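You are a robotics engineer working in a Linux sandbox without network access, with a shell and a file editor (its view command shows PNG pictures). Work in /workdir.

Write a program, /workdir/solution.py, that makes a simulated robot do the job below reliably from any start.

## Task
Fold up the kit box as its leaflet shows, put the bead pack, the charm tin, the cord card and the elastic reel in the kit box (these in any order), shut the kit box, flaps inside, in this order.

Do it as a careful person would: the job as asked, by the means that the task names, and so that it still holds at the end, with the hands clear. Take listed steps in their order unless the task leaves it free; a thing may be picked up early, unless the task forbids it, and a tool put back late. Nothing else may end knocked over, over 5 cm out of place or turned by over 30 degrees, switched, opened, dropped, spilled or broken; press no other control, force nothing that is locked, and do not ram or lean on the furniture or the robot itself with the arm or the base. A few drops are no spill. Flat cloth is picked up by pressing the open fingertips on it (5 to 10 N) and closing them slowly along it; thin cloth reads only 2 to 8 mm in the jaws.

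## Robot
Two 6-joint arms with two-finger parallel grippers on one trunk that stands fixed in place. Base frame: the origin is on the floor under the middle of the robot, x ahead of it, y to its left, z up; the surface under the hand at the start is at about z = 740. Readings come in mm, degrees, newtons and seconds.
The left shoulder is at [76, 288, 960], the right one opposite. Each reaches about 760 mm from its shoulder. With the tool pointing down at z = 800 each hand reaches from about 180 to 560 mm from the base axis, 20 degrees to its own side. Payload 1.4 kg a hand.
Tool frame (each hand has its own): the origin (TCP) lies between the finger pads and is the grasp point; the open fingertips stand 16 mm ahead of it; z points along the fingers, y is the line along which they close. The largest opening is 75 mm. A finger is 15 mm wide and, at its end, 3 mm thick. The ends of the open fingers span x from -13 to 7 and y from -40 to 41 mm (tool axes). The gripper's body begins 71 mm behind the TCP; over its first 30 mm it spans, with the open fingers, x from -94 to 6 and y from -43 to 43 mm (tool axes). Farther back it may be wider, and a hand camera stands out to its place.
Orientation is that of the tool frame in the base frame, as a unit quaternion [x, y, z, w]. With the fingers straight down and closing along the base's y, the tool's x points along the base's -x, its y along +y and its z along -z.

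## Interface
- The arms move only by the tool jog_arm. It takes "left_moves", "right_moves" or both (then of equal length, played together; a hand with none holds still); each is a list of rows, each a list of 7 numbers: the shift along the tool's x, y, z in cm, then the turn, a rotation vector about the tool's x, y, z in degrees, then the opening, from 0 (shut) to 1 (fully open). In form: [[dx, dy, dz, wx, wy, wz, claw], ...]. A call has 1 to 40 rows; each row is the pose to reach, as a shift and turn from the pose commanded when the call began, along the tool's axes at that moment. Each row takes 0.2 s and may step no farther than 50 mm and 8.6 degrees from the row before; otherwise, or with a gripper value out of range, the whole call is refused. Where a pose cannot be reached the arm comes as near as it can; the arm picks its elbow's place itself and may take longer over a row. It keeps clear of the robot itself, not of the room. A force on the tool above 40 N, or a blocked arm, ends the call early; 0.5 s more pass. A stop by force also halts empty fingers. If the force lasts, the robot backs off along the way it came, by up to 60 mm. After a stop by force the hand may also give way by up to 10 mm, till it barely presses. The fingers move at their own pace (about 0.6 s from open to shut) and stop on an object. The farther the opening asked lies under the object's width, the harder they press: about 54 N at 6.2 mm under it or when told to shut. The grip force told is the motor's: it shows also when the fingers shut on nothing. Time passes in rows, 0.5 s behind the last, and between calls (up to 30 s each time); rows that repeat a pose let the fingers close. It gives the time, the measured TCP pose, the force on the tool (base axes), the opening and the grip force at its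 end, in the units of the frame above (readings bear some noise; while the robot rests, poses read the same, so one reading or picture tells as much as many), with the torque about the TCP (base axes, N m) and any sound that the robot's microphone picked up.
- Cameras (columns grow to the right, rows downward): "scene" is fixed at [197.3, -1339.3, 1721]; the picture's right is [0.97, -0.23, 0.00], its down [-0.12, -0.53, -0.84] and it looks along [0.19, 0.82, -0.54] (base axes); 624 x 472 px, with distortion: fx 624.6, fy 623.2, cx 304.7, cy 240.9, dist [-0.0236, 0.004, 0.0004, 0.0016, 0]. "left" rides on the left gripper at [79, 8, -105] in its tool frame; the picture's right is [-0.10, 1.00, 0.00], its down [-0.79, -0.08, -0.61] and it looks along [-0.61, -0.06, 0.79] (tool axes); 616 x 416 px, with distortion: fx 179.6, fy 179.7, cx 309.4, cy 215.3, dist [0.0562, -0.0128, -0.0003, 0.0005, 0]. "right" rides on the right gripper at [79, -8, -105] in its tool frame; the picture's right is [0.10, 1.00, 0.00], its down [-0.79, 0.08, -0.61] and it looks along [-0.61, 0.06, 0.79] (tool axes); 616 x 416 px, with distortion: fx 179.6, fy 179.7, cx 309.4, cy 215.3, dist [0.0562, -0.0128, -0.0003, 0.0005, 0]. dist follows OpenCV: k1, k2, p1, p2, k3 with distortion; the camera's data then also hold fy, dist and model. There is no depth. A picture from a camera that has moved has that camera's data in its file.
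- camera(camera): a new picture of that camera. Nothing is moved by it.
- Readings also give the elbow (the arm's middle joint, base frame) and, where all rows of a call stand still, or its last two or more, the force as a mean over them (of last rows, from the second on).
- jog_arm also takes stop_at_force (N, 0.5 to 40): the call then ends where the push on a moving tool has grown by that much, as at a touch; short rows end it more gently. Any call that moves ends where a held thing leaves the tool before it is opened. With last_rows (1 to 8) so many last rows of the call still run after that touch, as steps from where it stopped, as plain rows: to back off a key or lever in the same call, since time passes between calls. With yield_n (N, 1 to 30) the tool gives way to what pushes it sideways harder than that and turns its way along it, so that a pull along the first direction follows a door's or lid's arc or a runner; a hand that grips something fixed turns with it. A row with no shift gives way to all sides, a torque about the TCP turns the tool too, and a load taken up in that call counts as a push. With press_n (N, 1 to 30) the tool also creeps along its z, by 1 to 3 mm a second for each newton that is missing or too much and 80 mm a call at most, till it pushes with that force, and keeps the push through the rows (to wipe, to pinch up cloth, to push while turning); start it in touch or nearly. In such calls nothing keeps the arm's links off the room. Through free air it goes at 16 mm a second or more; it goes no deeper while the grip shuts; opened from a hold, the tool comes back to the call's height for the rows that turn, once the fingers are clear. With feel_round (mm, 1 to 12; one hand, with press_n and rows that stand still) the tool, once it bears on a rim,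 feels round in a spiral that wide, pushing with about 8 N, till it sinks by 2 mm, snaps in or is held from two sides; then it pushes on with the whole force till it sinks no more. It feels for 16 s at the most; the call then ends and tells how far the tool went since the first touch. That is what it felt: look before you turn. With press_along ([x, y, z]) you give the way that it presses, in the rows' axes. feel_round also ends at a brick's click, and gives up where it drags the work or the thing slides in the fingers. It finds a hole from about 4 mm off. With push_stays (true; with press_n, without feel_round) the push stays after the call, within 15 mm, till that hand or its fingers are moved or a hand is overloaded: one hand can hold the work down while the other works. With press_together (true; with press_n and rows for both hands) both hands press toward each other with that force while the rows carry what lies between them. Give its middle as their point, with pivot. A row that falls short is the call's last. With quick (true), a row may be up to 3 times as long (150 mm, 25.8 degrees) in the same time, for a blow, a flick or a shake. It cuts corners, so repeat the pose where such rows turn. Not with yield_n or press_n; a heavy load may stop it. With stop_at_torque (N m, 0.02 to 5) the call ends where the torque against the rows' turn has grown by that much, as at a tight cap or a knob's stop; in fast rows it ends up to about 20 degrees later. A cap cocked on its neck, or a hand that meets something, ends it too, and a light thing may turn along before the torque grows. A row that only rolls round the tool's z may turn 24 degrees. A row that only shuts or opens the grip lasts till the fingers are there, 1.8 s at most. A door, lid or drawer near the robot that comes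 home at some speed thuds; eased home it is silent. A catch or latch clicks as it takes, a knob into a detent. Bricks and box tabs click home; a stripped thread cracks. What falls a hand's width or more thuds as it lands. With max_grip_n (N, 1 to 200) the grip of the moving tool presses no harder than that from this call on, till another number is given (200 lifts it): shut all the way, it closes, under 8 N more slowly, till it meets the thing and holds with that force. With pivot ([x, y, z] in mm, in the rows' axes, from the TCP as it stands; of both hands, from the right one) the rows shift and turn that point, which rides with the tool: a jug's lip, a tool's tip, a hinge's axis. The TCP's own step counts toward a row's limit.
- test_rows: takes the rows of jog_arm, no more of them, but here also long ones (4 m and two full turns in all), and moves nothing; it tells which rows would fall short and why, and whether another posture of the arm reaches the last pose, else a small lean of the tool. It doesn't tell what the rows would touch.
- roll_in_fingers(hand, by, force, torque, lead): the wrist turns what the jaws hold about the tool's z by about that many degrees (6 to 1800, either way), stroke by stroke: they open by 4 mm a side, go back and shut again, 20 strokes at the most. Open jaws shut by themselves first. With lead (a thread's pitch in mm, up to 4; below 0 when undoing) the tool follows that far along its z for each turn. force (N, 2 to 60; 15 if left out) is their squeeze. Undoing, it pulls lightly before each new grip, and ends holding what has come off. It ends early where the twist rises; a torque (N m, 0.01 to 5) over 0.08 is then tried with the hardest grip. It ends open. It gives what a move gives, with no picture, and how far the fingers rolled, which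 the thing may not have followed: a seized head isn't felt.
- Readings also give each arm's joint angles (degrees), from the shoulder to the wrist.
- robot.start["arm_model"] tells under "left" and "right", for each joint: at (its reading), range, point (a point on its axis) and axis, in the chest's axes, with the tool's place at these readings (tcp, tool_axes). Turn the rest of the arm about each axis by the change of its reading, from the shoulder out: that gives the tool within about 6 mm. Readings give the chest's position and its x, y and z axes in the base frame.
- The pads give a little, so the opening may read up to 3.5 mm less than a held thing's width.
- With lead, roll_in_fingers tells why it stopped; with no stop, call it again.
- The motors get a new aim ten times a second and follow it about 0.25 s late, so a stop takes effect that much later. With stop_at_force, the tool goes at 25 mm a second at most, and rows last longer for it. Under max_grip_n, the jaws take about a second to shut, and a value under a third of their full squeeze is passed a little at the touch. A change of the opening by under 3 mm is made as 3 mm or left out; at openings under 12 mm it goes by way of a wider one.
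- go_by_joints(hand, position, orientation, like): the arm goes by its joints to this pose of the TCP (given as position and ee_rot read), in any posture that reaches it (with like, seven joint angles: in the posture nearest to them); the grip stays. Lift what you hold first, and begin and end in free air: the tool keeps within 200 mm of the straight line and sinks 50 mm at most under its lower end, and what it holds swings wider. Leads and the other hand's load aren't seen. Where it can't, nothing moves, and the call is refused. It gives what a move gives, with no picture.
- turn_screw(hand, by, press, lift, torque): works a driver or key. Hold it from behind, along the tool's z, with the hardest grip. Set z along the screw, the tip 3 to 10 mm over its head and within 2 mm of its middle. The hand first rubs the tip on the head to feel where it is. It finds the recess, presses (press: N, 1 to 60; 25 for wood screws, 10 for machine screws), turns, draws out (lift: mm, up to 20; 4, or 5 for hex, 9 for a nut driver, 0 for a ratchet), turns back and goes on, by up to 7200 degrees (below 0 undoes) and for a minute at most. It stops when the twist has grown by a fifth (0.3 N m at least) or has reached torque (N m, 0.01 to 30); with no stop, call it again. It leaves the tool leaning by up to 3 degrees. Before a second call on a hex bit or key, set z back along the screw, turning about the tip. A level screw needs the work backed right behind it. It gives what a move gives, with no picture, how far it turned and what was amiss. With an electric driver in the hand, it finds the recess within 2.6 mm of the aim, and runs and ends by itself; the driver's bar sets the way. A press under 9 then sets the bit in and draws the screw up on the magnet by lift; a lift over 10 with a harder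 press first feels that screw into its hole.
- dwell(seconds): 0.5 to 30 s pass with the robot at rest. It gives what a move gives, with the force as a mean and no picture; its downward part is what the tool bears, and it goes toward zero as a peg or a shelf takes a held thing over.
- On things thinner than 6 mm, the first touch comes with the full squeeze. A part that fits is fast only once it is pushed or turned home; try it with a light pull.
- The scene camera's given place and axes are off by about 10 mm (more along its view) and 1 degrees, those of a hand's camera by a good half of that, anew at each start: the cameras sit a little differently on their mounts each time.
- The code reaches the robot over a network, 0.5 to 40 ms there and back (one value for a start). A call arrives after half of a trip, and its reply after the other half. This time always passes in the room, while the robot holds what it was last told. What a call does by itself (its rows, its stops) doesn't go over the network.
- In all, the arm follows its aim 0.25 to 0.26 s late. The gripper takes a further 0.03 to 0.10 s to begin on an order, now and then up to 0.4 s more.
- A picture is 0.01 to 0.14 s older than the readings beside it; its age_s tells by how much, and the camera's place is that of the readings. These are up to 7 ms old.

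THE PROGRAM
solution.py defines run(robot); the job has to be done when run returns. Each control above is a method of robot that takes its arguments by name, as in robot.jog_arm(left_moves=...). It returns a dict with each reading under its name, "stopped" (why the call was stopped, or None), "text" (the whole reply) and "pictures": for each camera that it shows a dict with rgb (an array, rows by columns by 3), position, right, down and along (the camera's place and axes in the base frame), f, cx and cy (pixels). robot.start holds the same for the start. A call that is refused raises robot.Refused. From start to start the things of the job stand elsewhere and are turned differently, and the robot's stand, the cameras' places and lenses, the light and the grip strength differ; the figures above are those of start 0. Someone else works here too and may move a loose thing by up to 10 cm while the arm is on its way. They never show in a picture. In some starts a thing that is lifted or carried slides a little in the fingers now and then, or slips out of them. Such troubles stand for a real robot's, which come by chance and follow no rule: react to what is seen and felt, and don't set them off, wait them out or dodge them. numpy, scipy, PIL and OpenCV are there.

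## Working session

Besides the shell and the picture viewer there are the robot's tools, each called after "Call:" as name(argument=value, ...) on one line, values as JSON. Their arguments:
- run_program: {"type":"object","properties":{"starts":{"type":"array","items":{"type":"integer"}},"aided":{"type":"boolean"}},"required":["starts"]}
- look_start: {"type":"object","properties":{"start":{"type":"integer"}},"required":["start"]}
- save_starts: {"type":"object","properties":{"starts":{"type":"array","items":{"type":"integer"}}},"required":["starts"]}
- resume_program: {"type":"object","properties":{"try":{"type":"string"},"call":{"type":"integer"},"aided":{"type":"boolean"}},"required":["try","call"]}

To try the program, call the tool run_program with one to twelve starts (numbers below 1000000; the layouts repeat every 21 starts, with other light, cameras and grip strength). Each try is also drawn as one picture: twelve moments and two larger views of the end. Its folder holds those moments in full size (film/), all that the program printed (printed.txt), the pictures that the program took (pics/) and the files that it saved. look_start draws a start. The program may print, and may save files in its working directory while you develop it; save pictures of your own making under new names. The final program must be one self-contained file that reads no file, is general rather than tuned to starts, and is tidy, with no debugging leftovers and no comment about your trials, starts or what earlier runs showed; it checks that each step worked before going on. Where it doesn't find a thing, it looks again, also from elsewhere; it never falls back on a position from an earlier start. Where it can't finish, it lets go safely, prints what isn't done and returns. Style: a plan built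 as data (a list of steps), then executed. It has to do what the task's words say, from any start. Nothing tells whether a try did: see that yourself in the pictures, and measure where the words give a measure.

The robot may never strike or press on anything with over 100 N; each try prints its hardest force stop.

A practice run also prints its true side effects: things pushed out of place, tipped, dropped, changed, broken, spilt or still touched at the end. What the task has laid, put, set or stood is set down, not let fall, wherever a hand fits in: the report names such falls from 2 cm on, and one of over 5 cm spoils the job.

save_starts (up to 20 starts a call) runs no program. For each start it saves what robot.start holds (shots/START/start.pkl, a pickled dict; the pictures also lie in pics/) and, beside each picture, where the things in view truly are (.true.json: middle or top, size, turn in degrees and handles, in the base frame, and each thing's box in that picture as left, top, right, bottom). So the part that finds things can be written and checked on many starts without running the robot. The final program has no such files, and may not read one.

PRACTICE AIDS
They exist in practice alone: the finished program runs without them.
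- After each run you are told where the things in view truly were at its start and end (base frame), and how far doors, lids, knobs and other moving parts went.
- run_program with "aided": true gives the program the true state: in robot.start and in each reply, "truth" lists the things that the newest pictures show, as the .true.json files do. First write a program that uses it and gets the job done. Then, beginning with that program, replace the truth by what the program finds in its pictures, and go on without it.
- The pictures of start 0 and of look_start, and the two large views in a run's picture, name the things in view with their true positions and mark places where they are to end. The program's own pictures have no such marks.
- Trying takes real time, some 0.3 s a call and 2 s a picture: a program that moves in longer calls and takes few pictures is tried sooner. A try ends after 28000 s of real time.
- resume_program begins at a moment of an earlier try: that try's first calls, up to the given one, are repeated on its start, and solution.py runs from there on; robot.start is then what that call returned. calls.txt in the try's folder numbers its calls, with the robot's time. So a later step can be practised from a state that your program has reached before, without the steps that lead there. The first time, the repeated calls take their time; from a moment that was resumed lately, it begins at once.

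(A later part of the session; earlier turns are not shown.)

```bash
cd /workdir && wc -l src/*.py && ls
```

```text
   215 src/a_geometry.py
   123 src/b_card.py
   353 src/c_vision.py
   220 src/d_motion.py
   121 src/e_scene.py
   158 src/f_planner.py
   119 src/g_strokes.py
   238 src/h_job.py
   518 src/i_steps.py
  2065 total
dev
log.txt
pics
runs
shots
solution.py
src
start0
v
```

```bash
cd /workdir && cat src/g_*.py src/h_*.py
```

```text
# ---------------------------------------------------------------- the hands' poses, in the box frame

OUTWARD = {"left": 180.0, "right": 0.0}     # the bearing of each hand's own side of the box


def pressing(point, toward, lean, pitch, side, height=0.0):
    """Shut fingers over a point of the flat card."""
    return reach([*point, HALF_CARD + height], attitude(toward, lean, pitch, side))


def holders(hand, points, toward):
    ways = (toward, toward + 40, toward - 40)
    return parts(hand, pressing, [()], points, ways, (32, 18), (10, 32), (1, -1), push=-9.5 * Z)


def radial(name, angle):
    return cos(angle) * PANELS[name].outward + sin(angle) * Z


def astride(name, along, pitch, side, inside, roll, gap):
    """Jaws across a crease: one finger stands on the card that far inside it, and the hand rolls about that finger."""
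    panel = PANELS[name]
    foot = panel.hinge + along * panel.axis - inside * panel.outward + HALF_CARD * Z
    return reach(foot, attitude(bearing(*panel.outward[:2]), -roll, pitch, side), -side * gap / 2)


def at_back_ear(hand, roll, pitch, angle, radius=39.0):
    """Shut fingers behind a back ear.

    At first they are low and lean away from its top edge: pushed high up, the side would lean in and jam the ear.
    """
    s, height = SIGN[hand], np.interp(angle, [25, 90], [13, 30])
    camera = 270 - s * np.interp(angle, [0, 150], [roll, 0])
    lean = np.interp(angle, [50, 140], [27 - 0.14 * roll + 0.6 * pitch, 15])
    point = np.array([s * (96.5 + 0.1 * height - radius * sin(angle)), 61 + radius * cos(angle), height])
    R = turn(Y, s * lean) @ facing(camera, pitch)
    return reach(point + APEX[0] * R[:, 0], R)


def on_front_ear(hand, begin, pitch, angle):
    """Fingers astride a front ear, with the camera toward its crease from the angle `begin` on."""
    s = SIGN[hand]
    point = (s * (100 - 36 * sin(angle)), -61 - 36 * cos(angle), 27)
    return reach(point, facing(90 - s * max(angle, begin), pitch))


def on_side(hand, camera, along, pitch, out=0.0):
    """Fingers astride a side that stands."""
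    return reach((SIGN[hand] * (96.5 + out), along, 19), facing(camera, pitch))


def front_contact(along, stage):
    """Where and which way to push the inner wall: up to stage 90 the front rises, then it rolls in."""
    wall, top = min(stage, 90), np.interp(stage, [90, 115, 195, 270], [90, 104, 180, 171])
    ahead = partial(radial, "front wall")
    way, radius = ahead(stage + 90), np.interp(stage, [10, 70, 100], [24, 30, 33])
    point = (along, -64, HALF_CARD) + 43 * ahead(wall) + 7 * ahead(min(stage, top)) + radius * ahead(stage)
    return point - np.interp(wall, [10, 55], [15, 3]) * way, way


def front_force(stage):
    return np.interp(stage, [100, 120, 190, 215], [2.5, 5, 5, 8])


def front_lean(stage):
    return np.interp(stage, [50, 90, 135, 180, 225], [50, 35, 30, 15, 0])


def front_gap(stage):
    """The opening that keeps the outer finger behind the front wall while the inner one rolls."""
    return np.interp(stage, [40, 85, 150, 180, 210, 250], [0, 44, 50, 43, 39, 22]) * (stage > 52)


def at_front(side, along, pitch, stage):
    R = turn(Y, side * pitch * np.clip((stage - 50) / 80, 0, 1)) @ attitude(270, front_lean(stage), 0, side)
    return reach(front_contact(along, stage)[0] + 2.5 * R[:, 0], R, -side * (front_gap(stage) / 2 + HALF_CARD))


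def on_flap(pitch, side, slope, flap=52.0, out=0.0):
    """Fingers astride the flap while the lid is lifted to a slope, which bends mostly the back wall's crease."""
    lid, flap = np.interp(slope, [0, 22, 100], [0, 10, 15]), flap - np.interp(slope, [50, 85], [0, 12])
    place = fold({"back wall": slope - lid, "lid": lid, "flap": flap})["flap"]
    return reach(apply(place, (0, 241 + out, HALF_CARD)), attitude(90, 90 - slope - flap, pitch, side))


def on_lid(pitch, side, wall, lid, radius, lean, off=0.0):
    """Shut fingers on the lid's outer face, or off it, while the back wall and the lid stand at these angles."""
    point = apply(fold({"back wall": wall, "lid": lid})["lid"], (0, 107 + radius, -off))
    return reach(point, attitude(90, lean, pitch, side))


def before_box(pitch, side, y, z, lean):
    """Shut fingers that lean away from the box's front."""
    return reach((0, y, z), attitude(270, lean, pitch, side))


def grasp(camera, pitch, point=(0, 0), foot=0.0):
    """Fingers round a good that stands at a point."""
    offset = 9 * sin(pitch - 21) * np.array([cos(camera), sin(camera)])
    return reach([*(point - offset), foot + 3.5], facing(camera, pitch))


def side_grips():
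    """Ways to slide the box by its left side."""
    return [(part,) for part in parts("left", on_side, [()], ["left"], (270, 90), (10, -15), (10, -15, 30))]


def flat_grips():
    """Ways to slide the flat blank under two fingertips, pressed on its ears or wings."""
    spots = [np.array([s * x, y]) for s in (-1, 1) for x, y in ((118, -86), (118, 86), (108, 178))]
    teams = []
    for toward in range(0, 360, 45):
        lefts, rights = ([parts(hand, pressing, [()], [spot], [way], [12], [24], [side])[0] for spot in spots]
                         for hand, way, side in (("left", toward, 1), ("right", toward + 180, -1)))
        teams += [(lefts[i], rights[j]) for i, j in itertools.permutations(range(len(spots)), 2)
                  if (spots[i] - spots[j]) @ (cos(toward), sin(toward)) > 130]
    return teams


# ---------------------------------------------------------------- what the steps share

SURVEY = [      # for each hand: where its tip is, and its attitude
    {"left": ((380, 230, 900), (90, 10, 0, 1)), "right": ((360, -170, 900), (-90, 10, 0, -1))},
    {"left": ((470, 190, 850), (90, 35, 15, 1)), "right": ((440, -40, 860), (-90, 35, 15, -1))},
    {"left": ((400, 200, 860), (170, 15, 10, -1)), "right": ((430, -120, 850), (-170, 15, 10, 1))},
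    {"left": ((430, 170, 860), (50, 10, 20, 1)), "right": ((400, -130, 880), (-50, 25, 15, -1))},
]


class Job:
    """The robot, what it knows of the scene, and the skills that several steps use."""

    def __init__(self, robot):
        self.tracker = Tracker(robot.start)
        self.arms = Arms(robot, self.tracker)
        self.table = self.planner = None

    # -- looking

    def survey(self):
        """Look round from several poses: find the box, the arms' errors, the mat and the goods."""
        arms, tracker = self.arms, self.tracker
        pictures = [arms.picture(hand) for hand in HANDS]
        for views in SURVEY:
            pictures += self.view(views)
        for picture in pictures:
            tracker.use_fingertips(picture)
        tracker.expect_place((450, 100, 0))
        if not self.search(pictures, 192, 180):
            raise Failed("the blank is not to be seen")
        self.table = Table(tracker, pictures)
        self.planner = Planner(tracker, self.table)
        for name in GOODS:
            self.spot(name, pictures)

    def view(self, views):
        """Pictures from poses in the base frame; fingers that are empty open."""
        self.arms.rise(*HANDS, height=self.headroom())
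        lift = shift(z=max(0.0, self.headroom() - 110))
        self.arms.travel({hand: inverse(self.arms.frame) @ lift @ reach(point, attitude(*way))
                          for hand, (point, way) in views.items()},
                         gap={hand: OPENING for hand in views if not self.arms.laden(hand)})
        return [self.arms.picture(hand) for hand in views]

    def take_in(self, pictures, place, mm, unknown=(), roughly=False):
        """Fit the box, believed near a place, to pictures; unless most of them fit, nothing is kept."""
        tracker, fits = self.tracker, []
        before = tracker.x.copy(), tracker.P.copy()
        tracker.expect_place(place, mm, mm / 2)
        for picture in pictures:
            tracker.move_on(picture)
            begin = next(tracker.candidates([picture], 48, 16)) if roughly else None
            fits.append(tracker.update(picture, unknown, begin))
        if np.mean(fits) < (0.7 if len(fits) > 2 else 0.5):
            tracker.x, tracker.P = before
            return False
        self.arms.frame = on_table(tracker.place)
        return True

    def search(self, pictures, mm, degrees, unknown=()):
        places = self.tracker.candidates(pictures[:2], mm, degrees)
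        return any(self.take_in(pictures, place, 30, unknown, roughly=True) for place in places)

    def look(self, *hands, mm=4.0, unknown=()):
        """Find the box from where the hands are or, failing that, from elsewhere; gives the pictures."""
        pictures = [self.arms.picture(hand) for hand in hands]
        if self.take_in(pictures, self.tracker.place, mm, unknown) or self.search(pictures, 112, 32, unknown):
            return pictures
        for views in SURVEY[::3]:
            if self.search(pictures := self.view(views), 160, 64, unknown):
                return pictures
        raise Failed("the box is not to be seen")

    def look_again(self, *hands):
        """Make sure that the box is still under the hands."""
        place, tip = self.tracker.place, apply(self.arms.frame, self.arms.tip(hands[0]))
        self.look(*hands)
        moved = norm((self.tracker.place - place) * (1, 1, 3)), norm(apply(self.arms.frame, self.arms.tip(hands[0])) - tip)
        if max(moved) > 30:
            raise Failed("the box is not where it was")

    def measure(self, *scans):
        """Raise the hands and look how some creases stand; each scan gives the angles to try for some of them."""
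        self.arms.rise(*HANDS, height=self.headroom())
        pictures = self.look(*HANDS, unknown=[name for ranges in scans for name in ranges])
        for ranges in scans:
            self.tracker.scan(pictures, ranges)
        return self.tracker.angles

    def spot(self, name, pictures, near=None, higher=0.0):
        """Look for a good in pictures, near a place or all over the mat, and note where it is."""
        table = self.table
        low, high = (table.low, table.high) if near is None else (near[:2] - 60, near[:2] + 60)
        foot = BOARD.height if near is None else table.foot(near)
        place = find_good(self.tracker, pictures, GOODS[name], low, high, foot + higher)
        if place is not None:
            table.goods[name] = place
        return place is not None

    # -- moving

    def headroom(self):
        return card_points(self.tracker.angles)[:, 2].max() + 55

    def approach(self, goals, gap=None):
        """Bring hands over poses, with shut fingers unless told, and look at the box from there."""
        arms, height = self.arms, max(self.headroom(), 90)
        arms.rise(*HANDS, height=height)
        arms.travel({hand: shift(z=height - tip_of(goals[hand])[2]) @ goals[hand] if hand in goals else None
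                     for hand in HANDS}, gap={**dict.fromkeys(goals, 0.0), **(gap or {})})
        self.look_again(*goals)

    def hold(self, holder, force):
        """Press the card onto the table."""
        self.arms.go({holder.hand: holder.stroke(10.0)})
        self.arms.go({holder.hand: holder.stroke()}, {holder.hand: -1.5 * Z}, mm=5)
        self.arms.go({holder.hand: holder.stroke()}, {holder.hand: -force * Z}, hold=1)

    def grip(self, hand, T, name):
        """Shut the fingers on a panel."""
        self.arms.go({hand: T}, gap={hand: 0.0}, hold=4, max_grip_n=200)
        if not 0.6 < self.arms.gap(hand) < 6:
            raise Failed(f"the {name} is not between the fingers")

    def braced(self, hand, path, push, **options):
        """Take a hand through poses with a push, while the other one, which holds the box, bears half of it."""
        arms, other = self.arms, OTHER[hand]
        counter = np.r_[-0.5 * push[:2], arms.push(other)[2]]
        arms.go({hand: path, other: arms.aim(other)}, push={hand: push, other: counter}, **options)

    def follow(self, hand, stroke, contact, force, begin, end, gap=None, between=None, step=13.0):
        """Push along a stroke, the harder the more the hand lags; gives how far it got.

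        For each stage of the stroke, `contact` tells the point that is pushed and which way, and `force` how hard.
        """
        arms, at, stalls, extra, aside = self.arms, begin, 0, 0.0, 0.0
        for _ in range(30):
            aim = min(at + step, end)
            point, way = contact(aim)
            way = unit(way + contact(at)[1])
            across = unit(np.cross(way, np.cross(contact(at + 30)[1], contact(at - 30)[1])))
            self.braced(hand, stroke(aim), (force(aim) + extra) * way + aside * across,
                        gap=gap and {hand: gap(aim)}, mm=6, gradually=True)
            if between:
                between()
            got = apply(arms.pose(hand) @ inverse(stroke(aim)), point)
            stages = np.arange(at - 20, aim + 25)
            reached = stages[np.argmin([norm(contact(stage)[0] - got) for stage in stages])]
            stalls = stalls + 1 if reached < at + step / 4 and extra >= 6 else 0
            soft = arms.compliance(hand)
            extra = np.clip(extra + 1.1 * (point - got) @ way / (way @ soft @ way) + 0.2, -2, 6)
            aside = np.clip(aside + 0.45 * (contact(reached)[0] - got) @ across / (across @ soft @ across), -3, 3)
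            at = reached
            if at > end - 4 or stalls > 1:
                break
        return at

    def steer(self, goals, times=1):
        """Move to poses against whatever resists, by adding to the pushes what is missing."""
        arms = self.arms
        pushes = {hand: arms.push(hand) for hand in goals}
        for _ in range(times):
            for hand, T in goals.items():
                lag = tip_of(arms.aim(hand)) - arms.tip(hand)
                pushes[hand] = np.clip(pushes[hand] + lag * (0.3, 0.9, 0.9) / np.diag(arms.compliance(hand)), -14, 14)
            arms.go(goals, push=pushes, mm=5, hold=1)

    def ease(self, *hands):
        """Take the load off hands where they are."""
        self.arms.go({hand: self.arms.pose(hand) for hand in hands})

    def let_go(self):
        """Open the fingers that may hold something, and raise both hands clear."""
        arms = self.arms
        wider = {hand: np.interp(arms.gap(hand), [0.5, 1, 6, 10], [0, 16, 22, 40]) + arms.gap(hand) for hand in HANDS}
        arms.go({hand: arms.pose(hand) for hand in HANDS}, gap=wider, hold=3, max_grip_n=200)
        arms.rise(*HANDS, height=max(self.headroom(), 100))
        arms.get_in_step()

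    # -- sliding the box to where a step can be done

    def pinch(self, grip):
        """Take a side between the fingers, which sets it upright."""
        arms, hand, side = self.arms, grip.hand, f"{grip.stroke.args[0]} side"
        out = np.clip(25 * cos(self.tracker.angles[side]), 0, 15)
        arms.go({hand: [shift(z=35) @ grip.stroke(out), grip.stroke(out)]}, mm=20)
        self.grip(hand, grip.stroke(), side)
        self.tracker.expect_angles({side: 88})

    def carry(self, grip, path):
        arms, hand = self.arms, grip.hand
        self.approach({hand: grip.stroke()}, gap={hand: 48})
        self.pinch(grip)
        arms.go({hand: list(inverse(arms.frame) @ on_table(path[1:]) @ shift(z=2) @ grip.stroke())}, mm=18, degrees=5)
        arms.frame = on_table(path[-1])
        arms.go({hand: grip.stroke()})
        arms.go({hand: grip.stroke()}, gap={hand: 24}, hold=2)

    def drag(self, team, path, force=7.0):
        arms = self.arms
        self.approach({part.hand: part.stroke() for part in team})
        arms.go({part.hand: part.stroke(10.0) for part in team})
        arms.go({part.hand: part.stroke() for part in team}, push=dict.fromkeys(HANDS, -force * Z), mm=5)
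        frames = inverse(arms.frame) @ on_table(path)
        for k in range(0, len(path) - 1, 2):
            paths = {part.hand: list(frames[k:k + 3] @ part.stroke()) for part in team}
            ways = {hand: tip_of(poses[-1]) - tip_of(poses[0]) for hand, poses in paths.items()}
            pushes = {hand: force * (0.55 * way / max(norm(way), 12) - Z) for hand, way in ways.items()}
            arms.go({hand: poses[1:] for hand, poses in paths.items()}, push=pushes, mm=10, degrees=4)
        arms.go({hand: arms.pose(hand) for hand in HANDS}, push=dict.fromkeys(HANDS, -2 * Z))

    def make_ready(self, steps):
        """Choose the team for the first of these steps, after sliding the box to a better place if need be."""
        planner, tracker = self.planner, self.tracker
        for _ in range(7):
            team, margin = planner.choose(steps[0].teams(self))
            if margin >= ENOUGH:
                return team
            standing = tracker.angles["left side"] > 55
            grips = side_grips() if standing else flat_grips()
            path = planner.route(grips, (step.teams(self) for step in steps))
            if len(path) < 2:
                break
            grip, path = planner.leg(grips, path)
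            if standing:
                self.carry(*grip, path)
            else:
                self.drag(grip, path)
            tracker.expect_place(path[-1])
            self.arms.rise(*HANDS, height=max(self.headroom(), 100))
            self.look(*(part.hand for part in grip), mm=15)
        team, margin = planner.choose(steps[0].teams(self))
        if margin < -2:
            raise Failed("there is no place at which the hands can do it")
        return team
```

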